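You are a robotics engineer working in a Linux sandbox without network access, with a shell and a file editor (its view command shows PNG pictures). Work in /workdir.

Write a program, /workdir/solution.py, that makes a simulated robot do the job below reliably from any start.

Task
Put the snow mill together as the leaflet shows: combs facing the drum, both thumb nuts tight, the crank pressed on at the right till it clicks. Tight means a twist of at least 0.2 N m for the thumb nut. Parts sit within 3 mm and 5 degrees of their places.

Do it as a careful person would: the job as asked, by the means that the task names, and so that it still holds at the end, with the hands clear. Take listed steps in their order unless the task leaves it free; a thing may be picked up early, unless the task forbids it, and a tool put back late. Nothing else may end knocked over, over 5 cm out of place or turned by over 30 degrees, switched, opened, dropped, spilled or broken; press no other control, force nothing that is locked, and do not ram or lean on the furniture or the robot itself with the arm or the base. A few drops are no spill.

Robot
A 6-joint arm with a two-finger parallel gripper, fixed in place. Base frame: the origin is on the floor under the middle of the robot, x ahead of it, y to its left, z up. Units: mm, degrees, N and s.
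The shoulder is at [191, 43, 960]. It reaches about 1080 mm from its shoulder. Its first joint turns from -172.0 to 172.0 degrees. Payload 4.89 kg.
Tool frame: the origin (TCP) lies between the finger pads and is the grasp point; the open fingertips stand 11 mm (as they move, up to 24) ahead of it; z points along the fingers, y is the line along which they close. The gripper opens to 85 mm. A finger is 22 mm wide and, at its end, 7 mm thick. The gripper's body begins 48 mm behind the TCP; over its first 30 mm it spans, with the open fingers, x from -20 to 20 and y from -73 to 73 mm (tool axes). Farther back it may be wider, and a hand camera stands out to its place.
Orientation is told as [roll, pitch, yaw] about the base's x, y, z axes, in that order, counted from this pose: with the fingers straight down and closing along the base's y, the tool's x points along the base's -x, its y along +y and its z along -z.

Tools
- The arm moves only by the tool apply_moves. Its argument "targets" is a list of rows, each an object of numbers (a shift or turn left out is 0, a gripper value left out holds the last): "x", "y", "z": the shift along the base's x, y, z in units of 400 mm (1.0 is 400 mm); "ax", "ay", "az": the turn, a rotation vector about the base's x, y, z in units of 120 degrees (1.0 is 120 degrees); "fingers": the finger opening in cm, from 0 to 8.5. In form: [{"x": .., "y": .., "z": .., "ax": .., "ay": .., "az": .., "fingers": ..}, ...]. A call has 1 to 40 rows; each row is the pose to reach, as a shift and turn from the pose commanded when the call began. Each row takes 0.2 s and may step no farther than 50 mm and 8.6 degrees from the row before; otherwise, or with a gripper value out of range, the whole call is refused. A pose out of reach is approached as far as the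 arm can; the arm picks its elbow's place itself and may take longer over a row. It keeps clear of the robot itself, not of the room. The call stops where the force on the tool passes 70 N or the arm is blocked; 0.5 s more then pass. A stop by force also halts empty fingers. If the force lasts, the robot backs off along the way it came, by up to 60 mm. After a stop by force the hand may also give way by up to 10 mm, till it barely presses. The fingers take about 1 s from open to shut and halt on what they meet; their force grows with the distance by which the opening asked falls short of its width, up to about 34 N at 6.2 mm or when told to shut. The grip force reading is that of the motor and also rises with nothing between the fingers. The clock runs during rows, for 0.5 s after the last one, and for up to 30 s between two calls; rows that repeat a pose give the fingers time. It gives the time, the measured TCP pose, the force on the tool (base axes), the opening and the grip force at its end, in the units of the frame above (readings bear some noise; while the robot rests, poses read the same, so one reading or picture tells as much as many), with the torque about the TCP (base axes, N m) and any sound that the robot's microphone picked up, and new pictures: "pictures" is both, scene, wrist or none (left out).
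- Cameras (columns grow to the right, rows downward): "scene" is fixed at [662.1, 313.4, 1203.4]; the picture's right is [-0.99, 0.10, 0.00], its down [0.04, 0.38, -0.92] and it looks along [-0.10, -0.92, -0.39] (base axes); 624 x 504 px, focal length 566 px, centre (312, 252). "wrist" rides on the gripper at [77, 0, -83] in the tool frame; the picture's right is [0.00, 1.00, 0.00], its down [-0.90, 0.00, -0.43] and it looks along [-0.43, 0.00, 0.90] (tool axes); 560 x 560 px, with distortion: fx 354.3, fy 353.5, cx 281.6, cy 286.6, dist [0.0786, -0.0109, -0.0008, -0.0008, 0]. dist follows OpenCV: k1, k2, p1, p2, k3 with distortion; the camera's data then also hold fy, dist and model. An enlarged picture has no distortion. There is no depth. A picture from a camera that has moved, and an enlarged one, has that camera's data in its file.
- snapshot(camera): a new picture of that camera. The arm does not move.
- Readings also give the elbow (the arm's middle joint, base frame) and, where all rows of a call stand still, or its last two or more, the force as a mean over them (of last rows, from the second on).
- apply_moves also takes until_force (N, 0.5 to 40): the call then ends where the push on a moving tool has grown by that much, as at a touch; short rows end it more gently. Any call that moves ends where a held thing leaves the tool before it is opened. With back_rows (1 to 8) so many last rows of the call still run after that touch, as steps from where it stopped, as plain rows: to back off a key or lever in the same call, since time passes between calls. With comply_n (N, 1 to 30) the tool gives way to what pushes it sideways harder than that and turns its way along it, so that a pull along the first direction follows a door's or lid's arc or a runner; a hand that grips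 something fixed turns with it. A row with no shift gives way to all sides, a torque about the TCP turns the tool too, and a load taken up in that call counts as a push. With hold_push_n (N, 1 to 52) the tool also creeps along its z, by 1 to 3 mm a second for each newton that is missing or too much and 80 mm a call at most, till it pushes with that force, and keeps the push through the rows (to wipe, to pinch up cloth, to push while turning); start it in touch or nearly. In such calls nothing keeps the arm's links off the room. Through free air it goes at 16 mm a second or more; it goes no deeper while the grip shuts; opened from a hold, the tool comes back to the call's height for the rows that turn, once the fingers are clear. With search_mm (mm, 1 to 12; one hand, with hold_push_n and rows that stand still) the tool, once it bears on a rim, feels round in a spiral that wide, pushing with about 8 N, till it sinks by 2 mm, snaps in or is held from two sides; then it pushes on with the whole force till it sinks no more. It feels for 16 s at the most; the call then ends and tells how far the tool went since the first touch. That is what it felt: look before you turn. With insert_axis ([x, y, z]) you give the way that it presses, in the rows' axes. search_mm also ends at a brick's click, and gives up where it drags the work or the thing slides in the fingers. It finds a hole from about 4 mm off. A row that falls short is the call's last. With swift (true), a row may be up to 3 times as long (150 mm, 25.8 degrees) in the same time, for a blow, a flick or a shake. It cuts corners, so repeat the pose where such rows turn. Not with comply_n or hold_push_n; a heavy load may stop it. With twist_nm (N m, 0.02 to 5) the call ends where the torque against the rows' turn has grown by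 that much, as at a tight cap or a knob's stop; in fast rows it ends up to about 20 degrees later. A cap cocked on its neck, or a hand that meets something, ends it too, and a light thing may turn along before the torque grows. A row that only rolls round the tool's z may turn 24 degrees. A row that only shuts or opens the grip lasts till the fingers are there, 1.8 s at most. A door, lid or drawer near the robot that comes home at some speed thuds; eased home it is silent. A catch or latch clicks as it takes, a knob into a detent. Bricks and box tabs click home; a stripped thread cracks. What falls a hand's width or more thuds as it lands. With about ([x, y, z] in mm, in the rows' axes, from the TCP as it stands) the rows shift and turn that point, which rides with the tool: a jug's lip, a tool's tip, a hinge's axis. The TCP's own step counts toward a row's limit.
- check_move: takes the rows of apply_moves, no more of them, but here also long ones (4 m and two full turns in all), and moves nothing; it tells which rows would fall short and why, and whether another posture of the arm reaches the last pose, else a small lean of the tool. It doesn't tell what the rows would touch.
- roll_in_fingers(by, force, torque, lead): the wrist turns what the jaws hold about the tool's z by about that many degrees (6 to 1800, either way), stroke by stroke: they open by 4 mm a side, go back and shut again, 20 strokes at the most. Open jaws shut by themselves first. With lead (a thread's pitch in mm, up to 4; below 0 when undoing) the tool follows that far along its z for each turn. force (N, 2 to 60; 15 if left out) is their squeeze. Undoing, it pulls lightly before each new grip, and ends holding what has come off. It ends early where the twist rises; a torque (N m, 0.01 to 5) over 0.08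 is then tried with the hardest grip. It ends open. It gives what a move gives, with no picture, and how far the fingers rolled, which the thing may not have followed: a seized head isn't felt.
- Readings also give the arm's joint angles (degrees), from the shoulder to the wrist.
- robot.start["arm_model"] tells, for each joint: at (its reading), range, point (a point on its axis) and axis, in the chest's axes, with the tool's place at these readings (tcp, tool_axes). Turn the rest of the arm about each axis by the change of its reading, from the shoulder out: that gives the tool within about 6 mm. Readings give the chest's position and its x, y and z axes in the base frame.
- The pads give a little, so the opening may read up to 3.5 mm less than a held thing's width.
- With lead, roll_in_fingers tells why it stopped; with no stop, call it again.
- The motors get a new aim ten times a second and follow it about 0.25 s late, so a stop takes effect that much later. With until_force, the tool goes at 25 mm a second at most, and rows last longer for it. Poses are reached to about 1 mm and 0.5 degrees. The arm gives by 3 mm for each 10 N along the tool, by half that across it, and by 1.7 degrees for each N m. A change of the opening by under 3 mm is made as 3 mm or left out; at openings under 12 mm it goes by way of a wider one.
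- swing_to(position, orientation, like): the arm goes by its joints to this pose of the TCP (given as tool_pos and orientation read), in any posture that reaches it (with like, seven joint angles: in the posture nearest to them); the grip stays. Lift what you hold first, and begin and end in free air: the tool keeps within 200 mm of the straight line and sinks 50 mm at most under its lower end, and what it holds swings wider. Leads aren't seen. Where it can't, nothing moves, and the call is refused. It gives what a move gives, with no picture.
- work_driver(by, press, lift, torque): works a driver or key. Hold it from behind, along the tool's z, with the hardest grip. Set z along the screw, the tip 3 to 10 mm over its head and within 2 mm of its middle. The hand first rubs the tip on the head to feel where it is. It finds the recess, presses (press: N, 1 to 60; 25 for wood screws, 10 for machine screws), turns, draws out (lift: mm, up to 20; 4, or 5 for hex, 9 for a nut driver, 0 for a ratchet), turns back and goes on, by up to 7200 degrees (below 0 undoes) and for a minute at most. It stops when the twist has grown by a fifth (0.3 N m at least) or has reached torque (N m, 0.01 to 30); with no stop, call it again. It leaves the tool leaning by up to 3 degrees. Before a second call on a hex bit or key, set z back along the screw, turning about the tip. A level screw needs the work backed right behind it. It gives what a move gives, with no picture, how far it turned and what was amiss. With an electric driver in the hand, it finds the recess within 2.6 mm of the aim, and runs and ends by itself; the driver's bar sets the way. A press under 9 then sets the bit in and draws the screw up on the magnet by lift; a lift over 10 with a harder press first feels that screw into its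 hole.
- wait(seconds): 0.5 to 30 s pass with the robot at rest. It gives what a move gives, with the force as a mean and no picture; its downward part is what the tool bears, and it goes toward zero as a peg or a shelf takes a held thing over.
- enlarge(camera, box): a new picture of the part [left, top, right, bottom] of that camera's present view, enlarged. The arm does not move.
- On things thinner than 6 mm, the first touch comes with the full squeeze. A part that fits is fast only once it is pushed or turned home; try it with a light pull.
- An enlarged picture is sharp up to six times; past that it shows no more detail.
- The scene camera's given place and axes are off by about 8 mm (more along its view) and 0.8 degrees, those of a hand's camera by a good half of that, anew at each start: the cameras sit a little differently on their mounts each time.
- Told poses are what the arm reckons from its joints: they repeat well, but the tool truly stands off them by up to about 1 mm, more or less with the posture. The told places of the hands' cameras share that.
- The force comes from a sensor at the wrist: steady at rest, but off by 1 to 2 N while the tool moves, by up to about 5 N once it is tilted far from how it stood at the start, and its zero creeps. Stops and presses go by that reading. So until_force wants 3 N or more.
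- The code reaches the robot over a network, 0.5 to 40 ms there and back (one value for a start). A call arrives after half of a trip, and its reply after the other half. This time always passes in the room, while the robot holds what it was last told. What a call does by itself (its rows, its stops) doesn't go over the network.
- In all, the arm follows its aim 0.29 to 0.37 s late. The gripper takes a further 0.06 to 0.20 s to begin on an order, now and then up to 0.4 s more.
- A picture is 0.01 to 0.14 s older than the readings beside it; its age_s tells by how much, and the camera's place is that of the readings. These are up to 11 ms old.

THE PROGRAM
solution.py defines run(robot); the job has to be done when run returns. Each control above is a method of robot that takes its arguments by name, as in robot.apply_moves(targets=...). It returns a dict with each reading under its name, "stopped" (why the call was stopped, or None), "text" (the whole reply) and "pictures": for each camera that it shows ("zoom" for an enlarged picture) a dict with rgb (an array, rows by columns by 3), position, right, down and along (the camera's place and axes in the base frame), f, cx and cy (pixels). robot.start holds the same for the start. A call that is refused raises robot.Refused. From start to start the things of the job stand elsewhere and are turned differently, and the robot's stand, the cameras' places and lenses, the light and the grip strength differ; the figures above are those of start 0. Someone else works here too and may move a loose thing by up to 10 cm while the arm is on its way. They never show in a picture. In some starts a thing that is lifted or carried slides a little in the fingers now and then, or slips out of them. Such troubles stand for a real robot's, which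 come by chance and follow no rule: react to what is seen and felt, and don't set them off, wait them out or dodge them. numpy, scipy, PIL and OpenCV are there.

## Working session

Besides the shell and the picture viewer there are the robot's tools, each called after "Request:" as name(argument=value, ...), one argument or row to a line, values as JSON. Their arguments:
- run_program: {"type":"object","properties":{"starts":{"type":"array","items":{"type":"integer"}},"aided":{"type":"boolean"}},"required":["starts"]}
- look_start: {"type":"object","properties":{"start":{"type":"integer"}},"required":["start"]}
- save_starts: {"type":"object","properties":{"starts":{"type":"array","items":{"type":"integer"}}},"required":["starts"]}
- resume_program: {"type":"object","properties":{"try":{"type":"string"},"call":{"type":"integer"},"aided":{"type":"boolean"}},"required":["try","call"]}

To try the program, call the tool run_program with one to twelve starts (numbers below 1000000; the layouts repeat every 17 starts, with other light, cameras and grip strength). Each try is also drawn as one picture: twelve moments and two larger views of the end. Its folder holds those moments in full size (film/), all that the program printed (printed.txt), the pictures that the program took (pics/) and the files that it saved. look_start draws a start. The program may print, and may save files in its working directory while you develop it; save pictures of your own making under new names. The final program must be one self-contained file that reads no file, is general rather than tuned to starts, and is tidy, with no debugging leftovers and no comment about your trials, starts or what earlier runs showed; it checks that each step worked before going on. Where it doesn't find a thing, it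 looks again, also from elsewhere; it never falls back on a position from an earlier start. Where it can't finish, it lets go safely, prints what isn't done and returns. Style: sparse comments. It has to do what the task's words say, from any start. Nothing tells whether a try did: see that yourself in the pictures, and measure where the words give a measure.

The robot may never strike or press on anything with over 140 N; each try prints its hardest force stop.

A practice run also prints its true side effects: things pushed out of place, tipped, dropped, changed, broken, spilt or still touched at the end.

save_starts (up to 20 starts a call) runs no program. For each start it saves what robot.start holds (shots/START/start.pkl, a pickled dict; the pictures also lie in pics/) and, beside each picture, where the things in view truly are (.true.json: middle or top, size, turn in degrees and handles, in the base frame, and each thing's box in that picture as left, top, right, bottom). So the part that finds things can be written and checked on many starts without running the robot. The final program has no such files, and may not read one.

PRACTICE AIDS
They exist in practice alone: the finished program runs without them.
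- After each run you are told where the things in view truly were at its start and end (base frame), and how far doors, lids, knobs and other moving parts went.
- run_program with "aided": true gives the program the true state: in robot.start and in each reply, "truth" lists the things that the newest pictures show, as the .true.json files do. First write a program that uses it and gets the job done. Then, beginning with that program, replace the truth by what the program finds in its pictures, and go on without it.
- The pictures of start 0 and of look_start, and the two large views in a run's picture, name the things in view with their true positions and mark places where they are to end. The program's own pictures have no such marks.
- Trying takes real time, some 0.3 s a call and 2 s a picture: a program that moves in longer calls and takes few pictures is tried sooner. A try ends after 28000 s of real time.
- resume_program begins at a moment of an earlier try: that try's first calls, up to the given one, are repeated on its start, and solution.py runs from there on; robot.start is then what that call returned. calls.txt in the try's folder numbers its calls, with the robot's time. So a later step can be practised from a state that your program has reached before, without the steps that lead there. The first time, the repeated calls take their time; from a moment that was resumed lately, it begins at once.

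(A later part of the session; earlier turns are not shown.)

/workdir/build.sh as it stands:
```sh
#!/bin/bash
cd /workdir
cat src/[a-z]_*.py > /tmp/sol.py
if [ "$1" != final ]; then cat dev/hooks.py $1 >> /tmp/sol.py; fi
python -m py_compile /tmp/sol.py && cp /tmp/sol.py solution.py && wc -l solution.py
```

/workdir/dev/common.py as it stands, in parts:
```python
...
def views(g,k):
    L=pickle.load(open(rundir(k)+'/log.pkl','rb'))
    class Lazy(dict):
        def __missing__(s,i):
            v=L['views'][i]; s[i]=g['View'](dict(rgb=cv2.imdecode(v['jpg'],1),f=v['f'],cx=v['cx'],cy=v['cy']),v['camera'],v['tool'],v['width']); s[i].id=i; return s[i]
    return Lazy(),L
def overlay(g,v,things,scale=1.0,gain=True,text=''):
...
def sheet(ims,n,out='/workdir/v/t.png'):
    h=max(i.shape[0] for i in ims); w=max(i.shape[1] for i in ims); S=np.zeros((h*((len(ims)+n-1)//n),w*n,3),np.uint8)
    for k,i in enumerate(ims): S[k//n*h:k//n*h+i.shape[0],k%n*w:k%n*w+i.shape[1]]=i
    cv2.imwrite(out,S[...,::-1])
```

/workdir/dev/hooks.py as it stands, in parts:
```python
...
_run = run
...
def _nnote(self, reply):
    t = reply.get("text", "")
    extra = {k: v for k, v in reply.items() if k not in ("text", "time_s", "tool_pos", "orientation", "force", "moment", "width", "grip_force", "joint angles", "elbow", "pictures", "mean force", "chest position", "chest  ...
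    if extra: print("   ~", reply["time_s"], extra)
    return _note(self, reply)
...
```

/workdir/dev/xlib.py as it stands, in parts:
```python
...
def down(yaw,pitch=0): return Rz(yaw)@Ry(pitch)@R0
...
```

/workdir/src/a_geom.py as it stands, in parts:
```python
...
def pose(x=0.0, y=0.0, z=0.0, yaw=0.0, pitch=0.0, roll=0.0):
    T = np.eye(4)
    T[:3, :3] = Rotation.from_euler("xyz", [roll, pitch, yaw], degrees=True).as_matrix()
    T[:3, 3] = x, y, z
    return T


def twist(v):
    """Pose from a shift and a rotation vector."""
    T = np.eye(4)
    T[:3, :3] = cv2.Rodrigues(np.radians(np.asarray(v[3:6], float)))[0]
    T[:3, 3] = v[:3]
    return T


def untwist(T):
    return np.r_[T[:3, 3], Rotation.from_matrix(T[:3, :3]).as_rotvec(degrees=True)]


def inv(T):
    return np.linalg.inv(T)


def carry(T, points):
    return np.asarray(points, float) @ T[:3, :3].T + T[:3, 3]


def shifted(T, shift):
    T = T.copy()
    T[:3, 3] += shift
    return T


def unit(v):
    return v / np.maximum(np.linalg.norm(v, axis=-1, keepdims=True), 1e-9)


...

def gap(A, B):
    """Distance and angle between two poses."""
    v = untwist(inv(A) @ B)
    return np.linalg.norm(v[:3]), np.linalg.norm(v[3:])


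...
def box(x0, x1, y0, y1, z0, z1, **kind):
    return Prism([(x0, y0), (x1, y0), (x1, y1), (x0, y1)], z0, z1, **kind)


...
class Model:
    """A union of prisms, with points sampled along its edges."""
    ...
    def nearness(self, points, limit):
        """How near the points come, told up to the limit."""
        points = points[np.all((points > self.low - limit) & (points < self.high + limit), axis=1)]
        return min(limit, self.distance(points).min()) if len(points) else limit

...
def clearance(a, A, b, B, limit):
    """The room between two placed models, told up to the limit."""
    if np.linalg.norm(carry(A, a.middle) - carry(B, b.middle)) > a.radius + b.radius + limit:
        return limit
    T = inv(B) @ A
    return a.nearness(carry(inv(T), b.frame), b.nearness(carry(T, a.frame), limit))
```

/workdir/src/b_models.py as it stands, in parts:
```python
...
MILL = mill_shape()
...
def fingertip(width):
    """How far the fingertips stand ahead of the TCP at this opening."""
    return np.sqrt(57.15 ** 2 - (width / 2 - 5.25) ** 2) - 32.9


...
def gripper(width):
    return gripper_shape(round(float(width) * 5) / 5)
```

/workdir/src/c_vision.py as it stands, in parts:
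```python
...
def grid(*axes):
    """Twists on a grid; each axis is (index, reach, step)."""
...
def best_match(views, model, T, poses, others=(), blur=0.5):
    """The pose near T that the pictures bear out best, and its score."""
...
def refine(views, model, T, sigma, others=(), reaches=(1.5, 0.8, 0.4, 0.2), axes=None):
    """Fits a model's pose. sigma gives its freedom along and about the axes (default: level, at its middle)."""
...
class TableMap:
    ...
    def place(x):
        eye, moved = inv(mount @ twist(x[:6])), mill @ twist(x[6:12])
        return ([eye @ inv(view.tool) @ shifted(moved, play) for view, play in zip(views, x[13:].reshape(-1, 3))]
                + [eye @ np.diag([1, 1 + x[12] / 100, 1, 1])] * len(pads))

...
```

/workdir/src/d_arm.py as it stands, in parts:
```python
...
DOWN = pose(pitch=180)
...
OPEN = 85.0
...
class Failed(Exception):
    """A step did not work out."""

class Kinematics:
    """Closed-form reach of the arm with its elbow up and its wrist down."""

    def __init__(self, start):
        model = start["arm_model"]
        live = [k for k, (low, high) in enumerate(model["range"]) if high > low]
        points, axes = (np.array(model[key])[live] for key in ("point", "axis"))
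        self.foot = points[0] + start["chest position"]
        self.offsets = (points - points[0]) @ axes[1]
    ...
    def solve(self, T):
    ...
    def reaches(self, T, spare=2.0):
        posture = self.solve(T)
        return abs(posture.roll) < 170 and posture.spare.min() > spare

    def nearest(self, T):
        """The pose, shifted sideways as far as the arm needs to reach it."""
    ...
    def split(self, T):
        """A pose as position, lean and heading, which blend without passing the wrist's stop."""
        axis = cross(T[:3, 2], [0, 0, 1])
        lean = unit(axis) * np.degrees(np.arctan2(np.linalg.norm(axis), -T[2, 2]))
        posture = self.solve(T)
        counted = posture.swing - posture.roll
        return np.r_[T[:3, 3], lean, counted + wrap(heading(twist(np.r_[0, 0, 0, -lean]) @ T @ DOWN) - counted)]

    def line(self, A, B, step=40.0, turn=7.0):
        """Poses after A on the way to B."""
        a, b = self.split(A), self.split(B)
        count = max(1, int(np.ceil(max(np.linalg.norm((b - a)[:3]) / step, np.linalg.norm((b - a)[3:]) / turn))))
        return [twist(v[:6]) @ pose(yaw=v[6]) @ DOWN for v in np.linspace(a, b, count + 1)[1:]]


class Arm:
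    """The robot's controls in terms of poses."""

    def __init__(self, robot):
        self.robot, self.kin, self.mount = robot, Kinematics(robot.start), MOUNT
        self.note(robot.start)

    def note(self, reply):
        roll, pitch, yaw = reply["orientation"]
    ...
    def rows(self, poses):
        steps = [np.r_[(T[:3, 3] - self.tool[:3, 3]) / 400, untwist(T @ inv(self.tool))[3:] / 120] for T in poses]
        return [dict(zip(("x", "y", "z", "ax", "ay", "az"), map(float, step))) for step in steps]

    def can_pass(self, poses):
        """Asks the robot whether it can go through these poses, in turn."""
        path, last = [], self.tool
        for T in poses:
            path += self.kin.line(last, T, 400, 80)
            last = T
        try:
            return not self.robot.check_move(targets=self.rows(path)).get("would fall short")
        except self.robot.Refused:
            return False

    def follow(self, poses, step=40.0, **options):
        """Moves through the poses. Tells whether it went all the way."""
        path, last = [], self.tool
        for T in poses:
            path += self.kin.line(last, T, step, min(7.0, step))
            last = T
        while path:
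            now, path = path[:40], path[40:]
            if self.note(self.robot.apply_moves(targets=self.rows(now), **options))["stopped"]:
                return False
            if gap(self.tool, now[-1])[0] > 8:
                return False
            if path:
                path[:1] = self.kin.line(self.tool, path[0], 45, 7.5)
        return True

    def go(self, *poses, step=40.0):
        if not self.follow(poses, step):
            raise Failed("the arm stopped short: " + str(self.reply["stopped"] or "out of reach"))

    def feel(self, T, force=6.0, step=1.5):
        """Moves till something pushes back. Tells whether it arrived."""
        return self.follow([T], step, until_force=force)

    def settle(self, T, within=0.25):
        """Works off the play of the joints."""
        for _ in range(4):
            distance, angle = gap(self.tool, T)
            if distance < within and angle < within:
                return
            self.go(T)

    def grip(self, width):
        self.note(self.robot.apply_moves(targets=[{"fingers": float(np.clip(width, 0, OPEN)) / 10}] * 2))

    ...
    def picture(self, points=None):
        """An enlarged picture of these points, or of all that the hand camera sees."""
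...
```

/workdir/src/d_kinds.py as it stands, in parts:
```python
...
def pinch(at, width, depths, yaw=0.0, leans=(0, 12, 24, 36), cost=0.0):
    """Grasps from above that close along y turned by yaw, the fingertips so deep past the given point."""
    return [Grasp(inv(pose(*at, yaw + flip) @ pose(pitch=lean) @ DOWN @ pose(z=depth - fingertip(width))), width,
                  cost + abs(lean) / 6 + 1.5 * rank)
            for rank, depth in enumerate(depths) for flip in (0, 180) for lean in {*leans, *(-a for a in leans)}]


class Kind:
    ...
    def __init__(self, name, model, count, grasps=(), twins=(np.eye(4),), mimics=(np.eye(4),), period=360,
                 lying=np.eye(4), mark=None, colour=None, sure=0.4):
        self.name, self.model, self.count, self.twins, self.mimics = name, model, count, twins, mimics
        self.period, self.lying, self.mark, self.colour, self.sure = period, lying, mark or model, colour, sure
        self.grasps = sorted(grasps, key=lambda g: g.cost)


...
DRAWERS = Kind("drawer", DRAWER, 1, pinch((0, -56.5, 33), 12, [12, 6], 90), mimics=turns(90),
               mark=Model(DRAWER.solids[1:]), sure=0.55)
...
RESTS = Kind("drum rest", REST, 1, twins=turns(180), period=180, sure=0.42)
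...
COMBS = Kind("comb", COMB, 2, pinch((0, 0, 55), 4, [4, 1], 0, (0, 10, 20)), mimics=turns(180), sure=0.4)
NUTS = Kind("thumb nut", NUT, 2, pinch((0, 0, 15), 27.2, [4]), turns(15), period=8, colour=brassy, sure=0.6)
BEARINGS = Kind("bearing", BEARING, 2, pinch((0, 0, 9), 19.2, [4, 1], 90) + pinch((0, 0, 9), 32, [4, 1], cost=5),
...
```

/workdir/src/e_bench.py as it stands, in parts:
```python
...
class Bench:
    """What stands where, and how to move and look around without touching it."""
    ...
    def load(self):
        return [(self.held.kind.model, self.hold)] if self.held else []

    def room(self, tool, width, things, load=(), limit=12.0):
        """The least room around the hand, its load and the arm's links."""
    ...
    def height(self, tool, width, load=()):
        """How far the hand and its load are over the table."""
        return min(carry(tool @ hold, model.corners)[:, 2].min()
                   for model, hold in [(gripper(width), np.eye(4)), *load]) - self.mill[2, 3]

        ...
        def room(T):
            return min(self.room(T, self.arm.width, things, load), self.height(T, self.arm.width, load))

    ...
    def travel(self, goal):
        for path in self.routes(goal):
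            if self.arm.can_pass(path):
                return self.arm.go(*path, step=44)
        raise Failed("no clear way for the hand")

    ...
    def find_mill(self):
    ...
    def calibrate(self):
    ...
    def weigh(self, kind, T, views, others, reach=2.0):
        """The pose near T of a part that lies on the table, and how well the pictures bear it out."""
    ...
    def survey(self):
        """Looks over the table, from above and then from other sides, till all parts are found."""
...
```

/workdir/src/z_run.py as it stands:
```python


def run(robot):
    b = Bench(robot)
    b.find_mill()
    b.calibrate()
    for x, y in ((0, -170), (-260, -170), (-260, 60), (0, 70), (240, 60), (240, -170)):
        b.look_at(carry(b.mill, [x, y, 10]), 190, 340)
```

```bash
cd /workdir && python - <<'E'
import re
p='src/d_kinds.py'; s=open(p).read()
s=s.replace('''                  cost + abs(lean) / 6 + 1.5 * rank)''','''                  cost + 1.5 * rank)''')
s=s.replace('''        self.grasps = sorted(grasps, key=lambda g: g.cost)''','''        self.grasps = grasps''')
s=s.replace('''def gap(A, B)''','''def gap(A, B)''')
s=s.replace("pinch((0, 0, 15), 27.2, [4])","pinch((0, 0, 15), 27.2, [4], 0, (0, 6, 12, 24, 36))")
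open(p,'w').write(s)
p='src/a_geom.py'; s=open(p).read()
s=s.replace('''def gap(A, B):''','''def raised(T, height):
    return shifted(T, [0, 0, height])


def gap(A, B):''')
open(p,'w').write(s)
p='src/d_arm.py'; s=open(p).read()
s=s.replace('''class Kinematics:''','''def tilt(tool):
    return np.degrees(np.arccos(np.clip(-tool[2, 2], -1, 1)))


class Kinematics:''')
s=s.replace('''        return [twist(v[:6]) @ pose(yaw=v[6]) @ DOWN for v in np.linspace(a, b, count + 1)[1:]]
''','''        return [twist(v[:6]) @ pose(yaw=v[6]) @ DOWN for v in np.linspace(a, b, count + 1)[1:]]

    def path(self, poses, step, turn=7.0):
        """The poses after the first, with more between them."""
        return [T for A, B in zip(poses, poses[1:]) for T in self.line(A, B, step, turn)]

    def effort(self, T):
        """How awkward a pose is."""
        posture = self.solve(T)
        return tilt(T) / 6 + (posture.roll / 150) ** 2 + max(0.0, 15 - posture.spare.min()) / 10
''')
s=s.replace('''        path, last = [], self.tool
        for T in poses:
            path += self.kin.line(last, T, 400, 80)
            last = T
        try:
            return not self.robot.check_move(targets=self.rows(path)).get("would fall short")
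''','''        try:
            rows = self.rows(self.kin.path([self.tool, *poses], 400, 80))
            return not self.robot.check_move(targets=rows).get("would fall short")
''')
s=s.replace('''        path, last = [], self.tool
        for T in poses:
            path += self.kin.line(last, T, step, min(7.0, step))
            last = T
        while path:''','''        path = self.kin.path([self.tool, *poses], step, min(7.0, step))
        while path:''')
open(p,'w').write(s)
E
cat > src/f_hands.py <<'E'


# ---------------------------------------------------------------- picking and placing

LIFT = 72.0

Plan = collections.namedtuple("Plan", "cost part grasp pick opening hold")


class Handler(Bench):
    """Picks parts up and sets them down. A way is a list of part poses in the mill's frame."""

    def __init__(self, robot):
        super().__init__(robot)
        self.ground, self.reserved = None, []

    def rising(self, tool):
        return [tool] + [self.kin.nearest(raised(tool, rise)) for rise in (8, 18, 30, 45, LIFT)]

    def taking(self, kind, T, grasp, things):
        """The easiest tool pose for this grasp on a part at T, as (cost, pose, opening), or None."""
        tools = [T @ twin @ inv(grasp.hold) for twin in kind.twins]
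        for tool in sorted((tool for tool in tools if tilt(tool) < 52), key=self.kin.effort):
            if not all(self.kin.reaches(raised(tool, rise)) for rise in (0, 18)):
                continue
            if self.height(tool, grasp.width) < 1.5:
                continue
            for cost, extra in ((0, 16), (2, 8)):
                opening = min(OPEN, grasp.width + extra)
                if all(self.room(U, opening, things, limit=4) > 3 - cost / 2
                       and clearance(gripper(opening), U, kind.model, T, 2) > 1.5 for U in self.rising(tool)):
                    return self.kin.effort(tool) + cost, tool, opening
        return None

    def sweep(self, way, hold):
        tools = [self.mill @ T @ inv(hold) for T in way]
        return tools[:1] + self.kin.path(tools, 12)

    def passes(self, part, hold, width, way, things, margin=0.5):
        """Whether the hand can bring a part along its way and let go of it there."""
        tools = self.sweep(way, hold)
        if not all(self.kin.reaches(T) and self.height(T, width) > margin for T in tools):
            return False
        loose = [thing for thing in things if not any(thing[1] is T for T in self.fixtures())]
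        return (all(self.room(T, width + 5, things, limit=1) > margin for T in self.rising(tools[-1]))
                and all(self.room(T, width, things, limit=1) > margin for T in tools[::-1])
                and all(self.room(T, width, loose, [(part.kind.model, hold)], 6) > 5 for T in tools))

    def fixtures(self):
        return [self.mill] + [p.pose for p in self.parts if p.seated or p.kind is RESTS]

    def plan(self, parts, way, without=(), steep=52):
        """The cheapest plan to bring one of these parts along a way, or None."""
        options = []
        for part in parts:
            for grasp in part.kind.grasps:
                picks = (part.pose @ twin @ inv(grasp.hold) for twin in part.kind.twins)
                cost = grasp.cost + min(map(tilt, picks)) / 6
                for hold in (grasp.hold @ twin for twin in part.kind.twins):
                    end = self.mill @ way[-1] @ inv(hold)
                    if tilt(end) < steep and self.kin.reaches(end):
                        options.append((cost + self.kin.effort(end), part, grasp, hold))
        best, takes = None, {}
        for cost, part, grasp, hold in sorted(options, key=lambda o: o[0]):
            if best and cost >= best.cost:
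                break
            things, key = self.things([part, *without]), (id(part), id(grasp))
            if key not in takes:
                takes[key] = self.taking(part.kind, part.pose, grasp, things)
            if takes[key]:
                effort, pick, opening = takes[key]
                cost += effort - tilt(pick) / 6
                if (not best or cost < best.cost) and self.passes(part, hold, grasp.width, way, things):
                    best = Plan(cost, part, grasp, pick, opening, hold)
        return best

    def locate(self, part, views):
        """Corrects a lying part's pose by close pictures. Tells whether it is still there."""
        kind, others = part.kind, self.things([part])
        T, score = max((self.weigh(kind, part.pose @ mimic, views, others, 4) for mimic in kind.mimics),
                       key=lambda f: f[1])
        print("  locate", kind.name, round(score, 2), untwist(inv(part.pose) @ T))
        if score < kind.sure:
            return False
        part.pose = T
        return True

    def close_up(self, model, T, margin=10.0):
        corners = list(itertools.product(*zip(model.low - margin, model.high + margin)))
        return self.picture(carry(T, corners))

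    def pick(self, plan):
        """Looks once more, grips the part and lifts it."""
        arm, part, kind = self.arm, plan.part, plan.part.kind
        grasp = inv(part.pose) @ plan.pick
        self.travel(self.rising(plan.pick)[-1])
        wide = self.room(arm.tool, OPEN, self.things(), limit=6) > 5
        arm.grip(OPEN if wide else plan.opening)
        if not self.locate(part, [self.close_up(kind.model, part.pose)]):
            self.parts.remove(part)
            self.lost = part.pose
            raise Failed(f"the {kind.name} is no longer there")
        tool = part.pose @ grasp
        if gap(tool, plan.pick)[0] > 6 or gap(tool, plan.pick)[1] > 8:
            raise Failed(f"the {kind.name} lies otherwise than thought")
        arm.grip(plan.opening)
        if not (arm.follow(self.rising(tool)[-2:1:-1], 5, until_force=6) and arm.feel(tool, 6, 2)):
            raise Failed(f"the fingers met something at the {kind.name}")
        arm.settle(tool)
        arm.grip(0)
        print("  grip", kind.name, arm.width, plan.grasp.width, arm.force)
        if not -5 < arm.width - plan.grasp.width < 2:
            raise Failed(f"the fingers missed the {kind.name}")
        self.held, self.hold = part, centred(inv(arm.tool) @ part.pose @ grasp @ plan.hold, plan.hold)
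        path = self.rising(arm.tool)
        arm.go(path[2], step=6)
        arm.go(*path[3:], step=20)

    def regard(self):
        """Finds how the part sits in the fingers."""
        arm, model = self.arm, self.held.kind.model
        view, T = self.close_up(model, arm.tool @ self.hold), arm.tool @ self.hold
        pads, found = arm.tool @ pose(z=fingertip(arm.width) - 5), []
        search = pads @ grid((0, 8, 1), (2, 8, 1), (4, 14, 2)) @ inv(pads) @ T
        for guess, bonus in ((T, 1.12), (best_match([view], model, T, search, blur=0.7)[0], 1)):
            U = refine([view], model, guess, [1, 0.4, 0.7, 0.6, 2, 0.6], axes=pads)[0]
            found.append((bonus * best_match([view], model, U, U[None], blur=0.4)[1], U))
        score, U = max(found, key=lambda f: f[0])
        print("  regard", np.array([f[0] for f in found]), untwist(inv(pads) @ U @ inv(T) @ pads), arm.force)
        self.hold = inv(arm.tool) @ U

    def mill_here(self):
        """The mill's pose as the camera sees it from where the hand stands."""
        view = self.picture(carry(self.mill, list(itertools.product((-55, 55), (-65, 65), (60, 125)))))
        others = self.things()[1:] + [(model, self.arm.tool @ hold) for model, hold in self.load()]
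        T, support = refine([view], MILL, self.mill, [0.6, 0.6, 0.3, 0.05, 0.05, 0.15], others, (1.2, 0.7, 0.4, 0.2))
        print("  mill", untwist(inv(self.mill) @ T), round(support, 2))
        return T if support > 0.4 else self.mill

    def let_go(self, extra=7.0):
        arm, part = self.arm, self.held
        part.pose = arm.tool @ self.hold
        self.held = None
        arm.grip(arm.width + extra)
        path = self.rising(arm.tool)
        arm.go(path[2], step=5)
        arm.go(*path[3:], step=20)

    def spots(self, part, lying, keep_off=()):
        """Free places on the table for a part in this attitude, the nearest first."""
        model, things = part.kind.model, self.things([part]) + self.reserved + list(keep_off)
        now = carry(inv(self.mill), part.pose[:3, 3])[:2]
        places = [p for p in itertools.product(range(-400, 400, 20), range(-280, 200, 20))
                  if cv2.pointPolygonTest(self.ground, p, True) > min(model.radius - 25, 25)]
        centre = carry(lying, model.middle) * [1, 1, 0]
        for margin in (40, 25, 12):
            for x, y in sorted(places, key=lambda p: np.linalg.norm(p - now)):
                post = self.mill @ pose(x, y)
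                if self.kin.solve(shifted(DOWN, post[:3, 3])).spare.min() < 50:
                    continue
                if any(other.nearness(carry(inv(O) @ post, [[0, 0, 5]]), margin) < margin for other, O in things):
                    continue
                poses = [pose(x, y, 0, yaw) @ pose(*-centre) @ lying for yaw in range(0, 360, 30)]
                yield from (T for T in poses if all(clearance(model, self.mill @ T, *o, margin) >= margin for o in things))

    def set_down(self, spot):
        """Lowers the held part till the table bears it."""
        arm, part = self.arm, self.held
        self.travel(self.kin.nearest(self.mill @ raised(spot, LIFT) @ inv(self.hold)))
        self.regard()
        tool = self.mill @ spot @ inv(self.hold)
        if not arm.feel(raised(tool, 5), 6, 5):
            raise Failed("something lies where the part was to be put down")
        arm.feel(raised(tool, -1.5), 3, 0.7)
        self.let_go()
        part.pose = self.mill @ spot

    def park(self, part, keep_off=()):
        """Moves a part to a free place."""
        for spot in itertools.islice(self.spots(part, part.kind.lying, keep_off), 0, 60):
            plan = self.plan([part], [raised(spot, 20), spot])
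            if plan:
                print("park", part.kind.name, untwist(spot), plan.cost)
                self.pick(plan)
                return self.set_down(spot)
        raise Failed(f"the {part.kind.name} cannot be moved aside")

    def fetch(self, kind, way, steep=52):
        """Takes a part of this kind to the start of its way, after moving aside what is in the way."""
        for _ in range(8):
            parts = [p for p in self.parts if p.kind is kind and not p.seated]
            plan = self.plan(parts, way, steep=steep)
            if plan:
                print("fetch", kind.name, round(plan.cost, 1), round(tilt(plan.pick)), plan.opening)
                self.pick(plan)
                self.travel(self.mill @ way[0] @ inv(self.hold))
                self.regard()
                return plan.part
            loose = [p for p in self.parts if not p.seated and p.kind is not RESTS]
            plan = self.plan(parts, way, loose, steep)
            if not plan:
                self.park(parts[0])
                continue
            shapes = [(gripper(plan.opening), T) for T in self.rising(plan.pick)]
            for T in self.sweep(way, plan.hold):
                shapes += [(gripper(plan.grasp.width + 5), T), (kind.model, T @ plan.hold)]
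            self.park(min((p for p in loose if p is not plan.part),
                          key=lambda p: min(clearance(p.kind.model, p.pose, *s, 60) for s in shapes)), shapes)
        raise Failed(f"no way to bring the {kind.name} to the mill")


def centred(hold, planned):
    """A hold after the pads have squared the part up: only what lies in their plane is left of its offset."""
    return twist(untwist(hold @ inv(planned)) * [1, 0, 1, 0, 1, 0]) @ planned
E
cat > src/g_job.py <<'E'


# ---------------------------------------------------------------- the job

RUNWAY = Model([box(-60, 75, -200, -60, 0, 60)])
CRANK_ROOM = Model([box(60, 140, -75, 75, 0, 60)])
NUDGES = [(0, 0)] + [(r * np.cos(a), r * np.sin(a)) for r in (0.6, 1.2) for a in np.radians([0, 180, 90, 270, 45, 225, 135, 315])]


class Job(Handler):
    def push(self, point, direction, run_up, overrun, force):
        """Pushes with the shut fingertips on a point of the mill's frame. Tells where they stopped."""
        arm, things, direction = self.arm, self.things(), np.array(direction, float)
        options = []
        for side, lean, yaw in itertools.product(range(0, 360, 45), (0, 15, 25, 35, 45), range(0, 360, 90)):
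            turned = pose(yaw=side) @ pose(pitch=lean) @ pose(yaw=yaw - side) @ DOWN
            tips = carry(turned, TIPS)
            lead = tips[tips @ direction > (tips @ direction).max() - 0.5].mean(0)
            start, end = (self.mill @ shifted(turned, point + d * direction - lead) for d in (-run_up, -4))
            if all(self.kin.reaches(T) for T in (start, end)):
                options.append((self.kin.effort(end), start, end))
        for _, start, end in sorted(options, key=lambda o: o[0]):
            if all(self.room(T, 0, things, limit=4) > 2 for T in (start, end)):
                break

    def slide_in(self, kind, way):
        part = self.fetch(kind, way)
        mill = self.mill_here()
        tools = [mill @ T @ inv(self.hold) for T in way]
        if not self.arm.follow(tools[1:-1], 5, until_force=6):
            raise Failed(f"the {kind.name} met something on its way")
        self.arm.settle(tools[-2])
        self.regard()
        tools = [mill @ T @ inv(self.hold) for T in way]
        self.arm.settle(tools[-2])
        if not self.arm.feel(tools[-1], 6, 2):
            raise Failed(f"the {kind.name} does not slide in")
        print("  slid", self.arm.force)
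        self.let_go()
        self.close_up(kind.model, part.pose)


def run(robot):
    job = Job(robot)
    job.find_mill()
    job.calibrate()
    job.survey()
    job.ground = cv2.convexHull(np.float32([carry(inv(job.mill), p.pose[:3, 3])[:2] for p in job.parts]))
    job.reserved = [(RUNWAY, job.mill), (CRANK_ROOM, job.mill)]
    job.slide_in(DRAWERS, [pose(24, -112, 90), pose(24, -112, 45), pose(0, -112, 30), pose(0, -112, 7.5), pose(0, -58, 7.5)])
E
rm src/z_run.py; sed -i 's/^def run(robot):/def run(robot):/' src/g_job.py; ./build.sh
```

```text
1330 solution.py
```

Request:
run_program(
  starts=[0,1,2],
)

```text
start 0: the program crashed; ended at 13 s after 16 calls; force stops 0; side effects: none; picture: runs/013_start0/film.png
truly, at the start (base frame, mm): snow screen middle [646.0, -267.0, 751.0], turned -97.0 degrees; snow drawer middle [756.0, -569.0, 766.0], turned -155.0 degrees; brass bearing middle [670.0, -425.0, 748.0], turned -57.0 degrees; bearing keeper middle [739.0, -391.0, 750.0], turned 155.0 degrees; steel comb middle [457.0, -439.0, 770.0], turned 162.0 degrees; brass bearing middle [676.0, -683.0, 748.0], turned 47.0 degrees; bearing keeper middle [837.0, -455.0, 750.0], turned 129.0 degrees; steel comb middle [359.0, -514.0, 770.0], turned 154.0 degrees; toothed drum middle [255.0, -593.0, 773.0], turned 123.0 degrees; mill hopper middle [502.0, -763.0, 765.0], turned -126.0 degrees; hopper lid middle [327.0, -705.0, 756.0], turned -121.0 degrees; thumb nut middle [569.0, -450.0, 749.0], turned -160.0 degrees; thumb nut middle [446.0, -519.0, 749.0], turned 1.0 degrees; mill crank middle [422.0, -620.0, 751.0], turned -125.0 degrees; drum rest middle [262.0, -587.0, 757.0], turned -147.0 degrees
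truly, at the end (base frame, mm): snow screen middle [646.0, -267.0, 751.0], turned -97.0 degrees; snow drawer middle [756.0, -569.0, 766.0], turned -155.0 degrees; brass bearing middle [670.0, -425.0, 748.0], turned -57.0 degrees; bearing keeper middle [739.0, -391.0, 750.0], turned 155.0 degrees; steel comb middle [457.0, -439.0, 770.0], turned 162.0 degrees; brass bearing middle [676.0, -683.0, 748.0], turned 47.0 degrees; bearing keeper middle [837.0, -455.0, 750.0], turned 129.0 degrees; steel comb middle [359.0, -514.0, 770.0], turned 154.0 degrees; toothed drum middle [255.0, -593.0, 773.0], turned 123.0 degrees; mill hopper middle [502.0, -763.0, 765.0], turned -126.0 degrees; hopper lid middle [327.0, -705.0, 756.0], turned -121.0 degrees; thumb nut middle [569.0, -450.0, 749.0], turned -160.0 degrees; thumb nut middle [446.0, -519.0, 749.0], turned 1.0 degrees; mill crank middle [422.0, -620.0, 751.0], turned -125.0 degrees; leaflet middle [805.0, -782.0, 873.0], turned -136.0 degrees; drum rest middle [262.0, -587.0, 757.0], turned -147.0 degrees
   ~ 3.8 {"joints allow a turn about the tool's z of": [230.0, -110.0]}
   ~ 11.1 {"joints allow a turn about the tool's z of": [320.0, -20.0]}
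   ! no clear way for the hand
cpu 4
Traceback (most recent call last):
  File "solution.py", line 1316, in run
    _run(robot)
    ~~~~^^^^^^^
  File "solution.py", line 1289, in run
    job.calibrate()
    ~~~~~~~~~~~~~^^
  File "solution.py", line 969, in calibrate
    self.travel(self.kin.nearest(T))
    ~~~~~~~~~~~^^^^^^^^^^^^^^^^^^^^^
  File "solution.py", line 887, in travel
    raise Failed("no clear way for the hand")
<run_path>.Failed: no clear way for the hand

start 1: the program crashed; ended at 14 s after 12 calls; force stops 0; side effects: none; picture: runs/013_start1/film.png
truly, at the start (base frame, mm): snow screen middle [353.0, -430.0, 751.0], turned 109.0 degrees; snow drawer middle [492.0, -709.0, 766.0], turned 38.0 degrees; brass bearing middle [490.0, -468.0, 748.0], turned 45.0 degrees; bearing keeper middle [564.0, -632.0, 750.0], turned -43.0 degrees; steel comb middle [239.0, -531.0, 770.0], turned -124.0 degrees; brass bearing middle [256.0, -703.0, 748.0], turned -77.0 degrees; bearing keeper middle [588.0, -495.0, 750.0], turned 91.0 degrees; steel comb middle [154.0, -601.0, 770.0], turned -131.0 degrees; toothed drum middle [27.0, -672.0, 773.0], turned 128.0 degrees; mill hopper middle [269.0, -848.0, 765.0], turned -50.0 degrees; hopper lid middle [84.0, -767.0, 756.0], turned 151.0 degrees; thumb nut middle [453.0, -577.0, 749.0], turned -179.0 degrees; thumb nut middle [419.0, -517.0, 749.0], turned 113.0 degrees; mill crank middle [165.0, -684.0, 751.0], turned -137.0 degrees; drum rest middle [33.0, -666.0, 757.0], turned -142.0 degrees
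truly, at the end (base frame, mm): snow screen middle [353.0, -430.0, 751.0], turned 109.0 degrees; snow drawer middle [492.0, -709.0, 766.0], turned 38.0 degrees; brass bearing middle [490.0, -468.0, 748.0], turned 45.0 degrees; bearing keeper middle [564.0, -632.0, 750.0], turned -43.0 degrees; steel comb middle [239.0, -531.0, 770.0], turned -124.0 degrees; brass bearing middle [256.0, -703.0, 748.0], turned -77.0 degrees; bearing keeper middle [588.0, -495.0, 750.0], turned 91.0 degrees; steel comb middle [154.0, -601.0, 770.0], turned -131.0 degrees; toothed drum middle [27.0, -672.0, 773.0], turned 128.0 degrees; mill hopper middle [269.0, -848.0, 765.0], turned -50.0 degrees; hopper lid middle [84.0, -767.0, 756.0], turned 151.0 degrees; thumb nut middle [453.0, -577.0, 749.0], turned -179.0 degrees; thumb nut middle [419.0, -517.0, 749.0], turned 113.0 degrees; mill crank middle [165.0, -684.0, 751.0], turned -137.0 degrees; leaflet middle [593.0, -862.0, 873.0], turned -135.0 degrees; drum rest middle [33.0, -666.0, 757.0], turned -142.0 degrees
   ~ 2.2 {"joints allow a turn about the tool's z of": [280.0, -60.0]}
   ~ 3.2 {"joints allow a turn about the tool's z of": [280.0, -60.0]}
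   ~ 4.2 {"joints allow a turn about the tool's z of": [280.0, -60.0]}
   ~ 7.1 {"joints allow a turn about the tool's z of": [250.0, -90.0]}
   ~ 13.1 {"joints allow a turn about the tool's z of": [310.0, -40.0]}
   ! no clear way for the hand
cpu 4
Traceback (most recent call last):
  File "solution.py", line 1316, in run
    _run(robot)
    ~~~~^^^^^^^
  File "solution.py", line 1289, in run
    job.calibrate()
    ~~~~~~~~~~~~~^^
  File "solution.py", line 969, in calibrate
    self.travel(self.kin.nearest(T))
    ~~~~~~~~~~~^^^^^^^^^^^^^^^^^^^^^
  File "solution.py", line 887, in travel
    raise Failed("no clear way for the hand")
<run_path>.Failed: no clear way for the hand

start 2: the program crashed; ended at 14 s after 16 calls; force stops 0; side effects: none; picture: runs/013_start2/film.png
truly, at the start (base frame, mm): snow screen middle [556.0, -205.0, 751.0], turned -46.0 degrees; snow drawer middle [684.0, -353.0, 766.0], turned 18.0 degrees; brass bearing middle [298.0, -414.0, 748.0], turned 21.0 degrees; bearing keeper middle [603.0, -425.0, 750.0], turned -49.0 degrees; steel comb middle [445.0, -351.0, 770.0], turned -31.0 degrees; brass bearing middle [631.0, -239.0, 748.0], turned 152.0 degrees; bearing keeper middle [494.0, -291.0, 750.0], turned -47.0 degrees; steel comb middle [357.0, -375.0, 770.0], turned -11.0 degrees; toothed drum middle [129.0, -581.0, 773.0], turned 129.0 degrees; mill hopper middle [367.0, -799.0, 765.0], turned -61.0 degrees; hopper lid middle [252.0, -697.0, 756.0], turned -138.0 degrees; thumb nut middle [417.0, -424.0, 749.0], turned 77.0 degrees; thumb nut middle [372.0, -488.0, 749.0], turned -3.0 degrees; mill crank middle [358.0, -614.0, 751.0], turned -132.0 degrees; turntable platter middle [785.0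, -191.0, 756.0], turned 45.0 degrees
truly, at the end (base frame, mm): snow screen middle [556.0, -205.0, 751.0], turned -46.0 degrees; snow drawer middle [684.0, -353.0, 766.0], turned 18.0 degrees; brass bearing middle [298.0, -414.0, 748.0], turned 21.0 degrees; bearing keeper middle [603.0, -425.0, 750.0], turned -49.0 degrees; steel comb middle [445.0, -351.0, 770.0], turned -31.0 degrees; brass bearing middle [631.0, -239.0, 748.0], turned 152.0 degrees; bearing keeper middle [494.0, -291.0, 750.0], turned -47.0 degrees; steel comb middle [357.0, -375.0, 770.0], turned -11.0 degrees; toothed drum middle [129.0, -581.0, 773.0], turned 129.0 degrees; mill hopper middle [367.0, -799.0, 765.0], turned -61.0 degrees; hopper lid middle [252.0, -697.0, 756.0], turned -138.0 degrees; thumb nut middle [417.0, -424.0, 749.0], turned 77.0 degrees; thumb nut middle [372.0, -488.0, 749.0], turned -3.0 degrees; mill crank middle [358.0, -614.0, 751.0], turned -132.0 degrees; leaflet middle [706.0, -645.0, 873.0], turned -143.0 degrees; drum rest middle [135.0, -574.0, 757.0], turned -141.0 degrees
   ~ 4.7 {"joints allow a turn about the tool's z of": [220.0, -120.0]}
   ~ 12.1 {"joints allow a turn about the tool's z of": [320.0, -20.0]}
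   ! no clear way for the hand
cpu 4
Traceback (most recent call last):
  File "solution.py", line 1316, in run
    _run(robot)
    ~~~~^^^^^^^
  File "solution.py", line 1289, in run
    job.calibrate()
    ~~~~~~~~~~~~~^^
  File "solution.py", line 969, in calibrate
    self.travel(self.kin.nearest(T))
    ~~~~~~~~~~~^^^^^^^^^^^^^^^^^^^^^
  File "solution.py", line 887, in travel
    raise Failed("no clear way for the hand")
<run_path>.Failed: no clear way for the hand
```

```bash
cd /workdir && cat runs/013_start0/calls.txt | cut -c1-200; cd dev; python - <<'E'
from common import *
g=load('abcde'); globals().update(g)
V,L=views(g,'013_start0')
for f in L['fits'][-3:]: print([i for i,_ in f[0]],f[1],untwist(f[3]),f[4])
class R: start=pickle.load(open('/workdir/shots/0/start.pkl','rb'))
b=Bench(R); b.mill=[f for f in L['fits'] if f[1]=='MILL'][-1][3]
cal=pickle.load(open('cal.pkl','rb')); b.mill=cal['009_start0'][0]
b.leaflet=L['fits'][-1][3]; print(untwist(inv(b.mill)@b.leaflet), len(L['views']))
facing=b.kin.solve(shifted(DOWN,b.mill[:3,3]))
for roll, height in ((150, 175), (100, 250), (45, 175), (-45, 175), (-80, 250), (-135, 175)):
    T = shifted(pose(yaw=facing.swing + facing.roll - roll) @ DOWN, carry(b.mill, [0, 0, height]))
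    print(roll,b.kin.solve(T).roll,b.room(T,85,b.things()))
E
```

```text
1 0.0 s snapshot
2 1.3 s check_move
3 3.8 s apply_moves
4 4.8 s wait
5 4.8 s enlarge
6 7.0 s check_move
7 11.1 s apply_moves
8 12.1 s wait
9 12.1 s enlarge
10 12.2 s check_move
11 12.2 s check_move
12 12.3 s check_move
13 12.4 s check_move
14 12.4 s check_move
15 12.5 s check_move
16 12.6 s check_move
[1] MILL [ 574.02 -565.3   742.48   -0.      0.     43.8 ] 0.3433796081296255
[1] MILL [ 574.82 -566.53  745.71    0.01   -0.01 -136.55] 0.3509228894776616
[0, 1] LEAFLET [ 735.24 -720.72  742.17   -0.31   -0.68 -138.19] 0.8430656354458015
[ -0.72 205.41   4.48   0.57  -0.49  -3.21] 3
150 -152.74039850086191 12.0
100 157.25598353318952 12.0
45 102.2596014991381 12.0
-45 12.259601499138114 12.0
-80 -22.74401646681047 12.0
-135 -77.74039850086189 12.0
```

```bash
cd /workdir && python - <<'E'
p='src/d_arm.py'; s=open(p).read()
s=s.replace('''        steps = [np.r_[(T[:3, 3] - self.tool[:3, 3]) / 400, untwist(T @ inv(self.tool))[3:] / 120] for T in poses]
        return [dict(zip(("x", "y", "z", "ax", "ay", "az"), map(float, step))) for step in steps]
''','''        rows, last = [], np.zeros(3)
        for T in poses:
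            turn = untwist(T @ inv(self.tool))[3:]
            last = min(turn, turn - 360 * unit(turn), key=lambda v: np.linalg.norm(v - last))
            step = np.r_[(T[:3, 3] - self.tool[:3, 3]) / 400, last / 120]
            rows.append(dict(zip(("x", "y", "z", "ax", "ay", "az"), map(float, step))))
        return rows
''')
s=s.replace('''            now, path = path[:40], path[40:]
''','''            count = 24 if any(gap(self.tool, T)[1] > 160 for T in path[:40]) else 40
            now, path = path[:count], path[count:]
''')
open(p,'w').write(s)
p='src/e_bench.py'; s=open(p).read()
s=s.replace("pose(yaw=facing.swing + facing.roll - roll)","pose(yaw=facing.roll - roll)")
open(p,'w').write(s)
p='dev/hooks.py'; s=open(p).read()
s=s.replace('''"arm_model", "truth")''','''"arm_model", "truth", "joints allow a turn about the tool's z of")''')
s=s.replace('''        _run(robot)
    finally:''','''        _run(robot)
    except Exception:
        print(_tb.format_exc()[-600:])
    finally:''')
s+='''
_cp = Arm.can_pass
def _ncp(self, poses):
    ok = _cp(self, poses)
    if not ok:
        try: print("   cannot pass", str(self.robot.check_move(targets=self.rows(self.kin.path([self.tool, *poses], 400, 80))).get("would fall short"))[:300])
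        except Exception as e: print("   refused", e)
    return ok
Arm.can_pass = _ncp
'''
open(p,'w').write(s)
E
./build.sh
```

```text
1347 solution.py
```

Request:
run_program(
  starts=[0,1],
)

```text
start 0: the program ran to its end; ended at 123 s after 90 calls; force stops 0; side effects: none; picture: runs/014_start0/film.png
truly, at the start (base frame, mm): snow screen middle [646.0, -267.0, 751.0], turned -97.0 degrees; snow drawer middle [756.0, -569.0, 766.0], turned -155.0 degrees; brass bearing middle [670.0, -425.0, 748.0], turned -57.0 degrees; bearing keeper middle [739.0, -391.0, 750.0], turned 155.0 degrees; steel comb middle [457.0, -439.0, 770.0], turned 162.0 degrees; brass bearing middle [676.0, -683.0, 748.0], turned 47.0 degrees; bearing keeper middle [837.0, -455.0, 750.0], turned 129.0 degrees; steel comb middle [359.0, -514.0, 770.0], turned 154.0 degrees; toothed drum middle [255.0, -593.0, 773.0], turned 123.0 degrees; mill hopper middle [502.0, -763.0, 765.0], turned -126.0 degrees; hopper lid middle [327.0, -705.0, 756.0], turned -121.0 degrees; thumb nut middle [569.0, -450.0, 749.0], turned -160.0 degrees; thumb nut middle [446.0, -519.0, 749.0], turned 1.0 degrees; mill crank middle [422.0, -620.0, 751.0], turned -125.0 degrees; drum rest middle [262.0, -587.0, 757.0], turned -147.0 degrees
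truly, at the end (base frame, mm): snow screen middle [646.0, -267.0, 751.0], turned -97.0 degrees; snow drawer middle [756.0, -569.0, 766.0], turned -155.0 degrees; brass bearing middle [670.0, -425.0, 748.0], turned -57.0 degrees; bearing keeper middle [739.0, -391.0, 750.0], turned 155.0 degrees; steel comb middle [576.0, -392.0, 770.0], turned 165.0 degrees; brass bearing middle [676.0, -683.0, 748.0], turned 47.0 degrees; bearing keeper middle [837.0, -455.0, 750.0], turned 129.0 degrees; steel comb middle [359.0, -514.0, 770.0], turned 154.0 degrees; toothed drum middle [255.0, -593.0, 773.0], turned 123.0 degrees; mill hopper middle [502.0, -763.0, 765.0], turned -126.0 degrees; hopper lid middle [327.0, -705.0, 756.0], turned -121.0 degrees; thumb nut middle [569.0, -450.0, 749.0], turned -160.0 degrees; thumb nut middle [446.0, -519.0, 749.0], turned 1.0 degrees; mill crank middle [422.0, -620.0, 751.0], turned -125.0 degrees; drum rest middle [262.0, -587.0, 757.0], turned -147.0 degrees; leaflet middle [805.0, -782.0, 873.0], turned -136.0 degrees
CAL [ 589.5  -576.15  738.3    -0.      0.18 -134.98] [ 1.29  3.83  4.1   0.11 -0.19 -0.14] 0.7877933630166986
  search hopper [0.74 0.4  0.37 0.32 0.32] 0.74 [195.  69.] 
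  search lid [0.87 0.29 0.28 0.27 0.27] 0.87 [277. -95.] 
  search drawer [0.75 0.56 0.5  0.47 0.33] 0.75 [-122.  112.] 
  search screen [0.87 0.44 0.42 0.36 0.35] 0.87 [-257. -179.] 
  search drum rest [0.53 0.36 0.33 0.33 0.3 ] 0.53 [ 240. -225.] 
  search drum [0.41 0.28 0.13 0.12 0.1 ] 0.41 [ 249. -226.] 
  search crank [0.58 0.32 0.29 0.25 0.23] 0.58 [149. -87.] 
  search comb [0.59 0.53 0.43 0.37 0.37] 0.59 [  -2. -191.] 0.53 [ 120. -208.] 
  search thumb nut [0.87 0.82 0.45 0.39 0.35] 0.87 [  62. -143.] 0.82 [ -73. -104.] 
  search bearing [0.63 0.61 0.58 0.34 0.28] 0.63 [ 15. 136.] 0.58 [-163.  -50.] 
  search keeper [0.66 0.57 0.57 0.54 0.52] 0.66 [-236.  -25.] 0.57 [-260.   88.] 
park comb [-126.5  -143.75    0.      0.      0.    -60.  ] 0.17753436299302583
  locate comb 0.58 [-0.15 -0.64  0.01 -0.   -0.    0.4 ]
  grip comb 4.1 4 [0.  0.  0.8]
  regard [0.68 0.61] [ 0.1  -0.03  0.07 -0.12 -0.13 -0.02] [-0.22 -0.26 -1.27]
   ~ 111.8 {'stopped': "stopped in row 10: the force on the tool changed by as much as was asked; the commanded pose now lies on the row's line, as far along as the tool got", 'stopped in row 10': "the force on the tool changed by as much as was asked; the commanded pose now lies on the row's line, as far along as the tool got"}
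park thumb nut [240. -20.   0.   0.   0.   0.] 0.04827226847492341
  locate thumb nut 0.5 [-0.23 -0.36 -0.13  0.    0.02 -6.41]
   ! the thumb nut is no longer there
)
  File "solution.py", line 1242, in fetch
    self.park(min((p for p in loose if p is not plan.part),
    ~~~~~~~~~^^^^^^^^^^^^^^^^^^^^^^^^^^^^^^^^^^^^^^^^^^^^^^
                  key=lambda p: min(clearance(p.kind.model, p.pose, *s, 60) for s in shapes)), shapes)
                  ^^^^^^^^^^^^^^^^^^^^^^^^^^^^^^^^^^^^^^^^^^^^^^^^^^^^^^^^^^^^^^^^^^^^^^^^^^^^^^^^^^^^
  File "solution.py", line 1219, in park
    self.pick(plan)
    ~~~~~~~~~^^^^^^
  File "solution.py", line 1137, in pick
    raise Failed(f"the {kind.name} is no longer there")
<run_path>.Failed: the thumb nut is no longer there

cpu 23

start 1: the program ran to its end; ended at 71 s after 68 calls; force stops 0; side effects: none; picture: runs/014_start1/film.png
truly, at the start (base frame, mm): snow screen middle [353.0, -430.0, 751.0], turned 109.0 degrees; snow drawer middle [492.0, -709.0, 766.0], turned 38.0 degrees; brass bearing middle [490.0, -468.0, 748.0], turned 45.0 degrees; bearing keeper middle [564.0, -632.0, 750.0], turned -43.0 degrees; steel comb middle [239.0, -531.0, 770.0], turned -124.0 degrees; brass bearing middle [256.0, -703.0, 748.0], turned -77.0 degrees; bearing keeper middle [588.0, -495.0, 750.0], turned 91.0 degrees; steel comb middle [154.0, -601.0, 770.0], turned -131.0 degrees; toothed drum middle [27.0, -672.0, 773.0], turned 128.0 degrees; mill hopper middle [269.0, -848.0, 765.0], turned -50.0 degrees; hopper lid middle [84.0, -767.0, 756.0], turned 151.0 degrees; thumb nut middle [453.0, -577.0, 749.0], turned -179.0 degrees; thumb nut middle [419.0, -517.0, 749.0], turned 113.0 degrees; mill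 crank middle [165.0, -684.0, 751.0], turned -137.0 degrees; drum rest middle [33.0, -666.0, 757.0], turned -142.0 degrees
truly, at the end (base frame, mm): snow screen middle [353.0, -430.0, 751.0], turned 109.0 degrees; snow drawer middle [492.0, -709.0, 766.0], turned 38.0 degrees; brass bearing middle [490.0, -468.0, 748.0], turned 45.0 degrees; bearing keeper middle [564.0, -632.0, 750.0], turned -43.0 degrees; steel comb middle [239.0, -531.0, 770.0], turned -124.0 degrees; brass bearing middle [256.0, -703.0, 748.0], turned -77.0 degrees; bearing keeper middle [588.0, -495.0, 750.0], turned 91.0 degrees; steel comb middle [154.0, -601.0, 770.0], turned -131.0 degrees; toothed drum middle [27.0, -672.0, 773.0], turned 128.0 degrees; mill hopper middle [269.0, -848.0, 765.0], turned -50.0 degrees; hopper lid middle [84.0, -767.0, 756.0], turned 151.0 degrees; thumb nut middle [453.0, -577.0, 749.0], turned -179.0 degrees; thumb nut middle [419.0, -517.0, 749.0], turned 113.0 degrees; mill crank middle [165.0, -684.0, 751.0], turned -137.0 degrees; drum rest middle [33.0, -666.0, 757.0], turned -142.0 degrees
CAL [ 378.02 -647.02  739.21    0.04    0.05 -135.  ] [-0.06  0.54 -1.02  0.04 -0.07  0.03] 0.7934968133227832
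  search hopper [0.76 0.76 0.37 0.3  0.29] 0.76 [220.  66.] 
  search lid [0.93 0.34 0.27 0.24 0.24] 0.93 [ 293. -123.] 
  search drawer [0.66 0.61 0.61 0.56 0.55] 0.66 [-36. 125.] 
  search screen [0.86 0.59 0.54 0.5  0.45] 0.86 [-136. -171.] 
  search drum rest [0.52 0.27 0.25 0.2  0.19] 0.52 [ 258. -230.] 
  search drum [0.44 0.27 0.2  0.15 0.1 ] 0.44 [ 266. -231.] 
  search crank [0.56 0.54 0.24 0.24 0.23] 0.56 [ 177. -123.] 
  search comb [0.59 0.54 0.54 0.46 0.45] 0.59 [  17. -180.] 0.54 [ 126. -191.] 
  search thumb nut [0.88 0.87 0.34 0.32 0.15] 0.88 [-103.    4.] 0.87 [-120.  -62.] 
  search bearing [0.62 0.58 0.53 0.24 0.18] 0.62 [127. -46.] 0.58 [-205.  -47.] 
  search keeper [0.57 0.57 0.47 0.27 0.27] 0.57 [-142.  121.] 0.47 [-256.   43.] 
   ! the drawer cannot be moved aside
py", line 1299, in run
    job.slide_in(DRAWERS, [pose(24, -112, 90), pose(24, -112, 45), pose(0, -112, 30), pose(0, -112, 7.5), pose(0, -58, 7.5)])
    ~~~~~~~~~~~~^^^^^^^^^^^^^^^^^^^^^^^^^^^^^^^^^^^^^^^^^^^^^^^^^^^^^^^^^^^^^^^^^^^^^^^^^^^^^^^^^^^^^^^^^^^^^^^^^^^^^^^^^^^^^
  File "solution.py", line 1276, in slide_in
    part = self.fetch(kind, way)
  File "solution.py", line 1237, in fetch
    self.park(parts[0])
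    ~~~~~~~~~^^^^^^^^^^
  File "solution.py", line 1221, in park
    raise Failed(f"the {part.kind.name} cannot be moved aside")
<run_path>.Failed: the drawer cannot be moved aside

cpu 22
```

```bash
cd /workdir && cat > dev/fits.py <<'E'
# usage: fits.py run first last [cols] : overlays of logged views with the last fit(s) made on them
from common import *
g=load('abc'); globals().update(g)
V,L=views(g,sys.argv[1]); n=len(L['views'])
ids=[int(a)%n for a in sys.argv[2].split(',')] if ',' in sys.argv[2] else list(range(*[int(a)%n if int(a)<0 else int(a) for a in (sys.argv[2].split(':')+[n])[:2]]))
cols=int(sys.argv[3]) if len(sys.argv)>3 else 3; sc=float(sys.argv[4]) if len(sys.argv)>4 else .6
ims=[]
for i in ids:
    fs=[f for f in L['fits'] if [k for k,_ in f[0]]==[i] and f[1]]
    best={}
    for f in fs:
        if f[1] not in best or f[4]>=best[f[1]][4]: best[f[1]]=f
    v=V[i]; ims.append(overlay(g,v,[(g[f[1]],f[3]) for f in best.values()] if len(sys.argv)<6 else [],sc*800/v.size[0],text=f'{i} '+' '.join(f'{f[1]} {f[4]:.2f}' for f in best.values())))
sheet(ims,cols); print(n)
E
cd dev && python fits.py 014_start0 -3 3
```

```text
20
```

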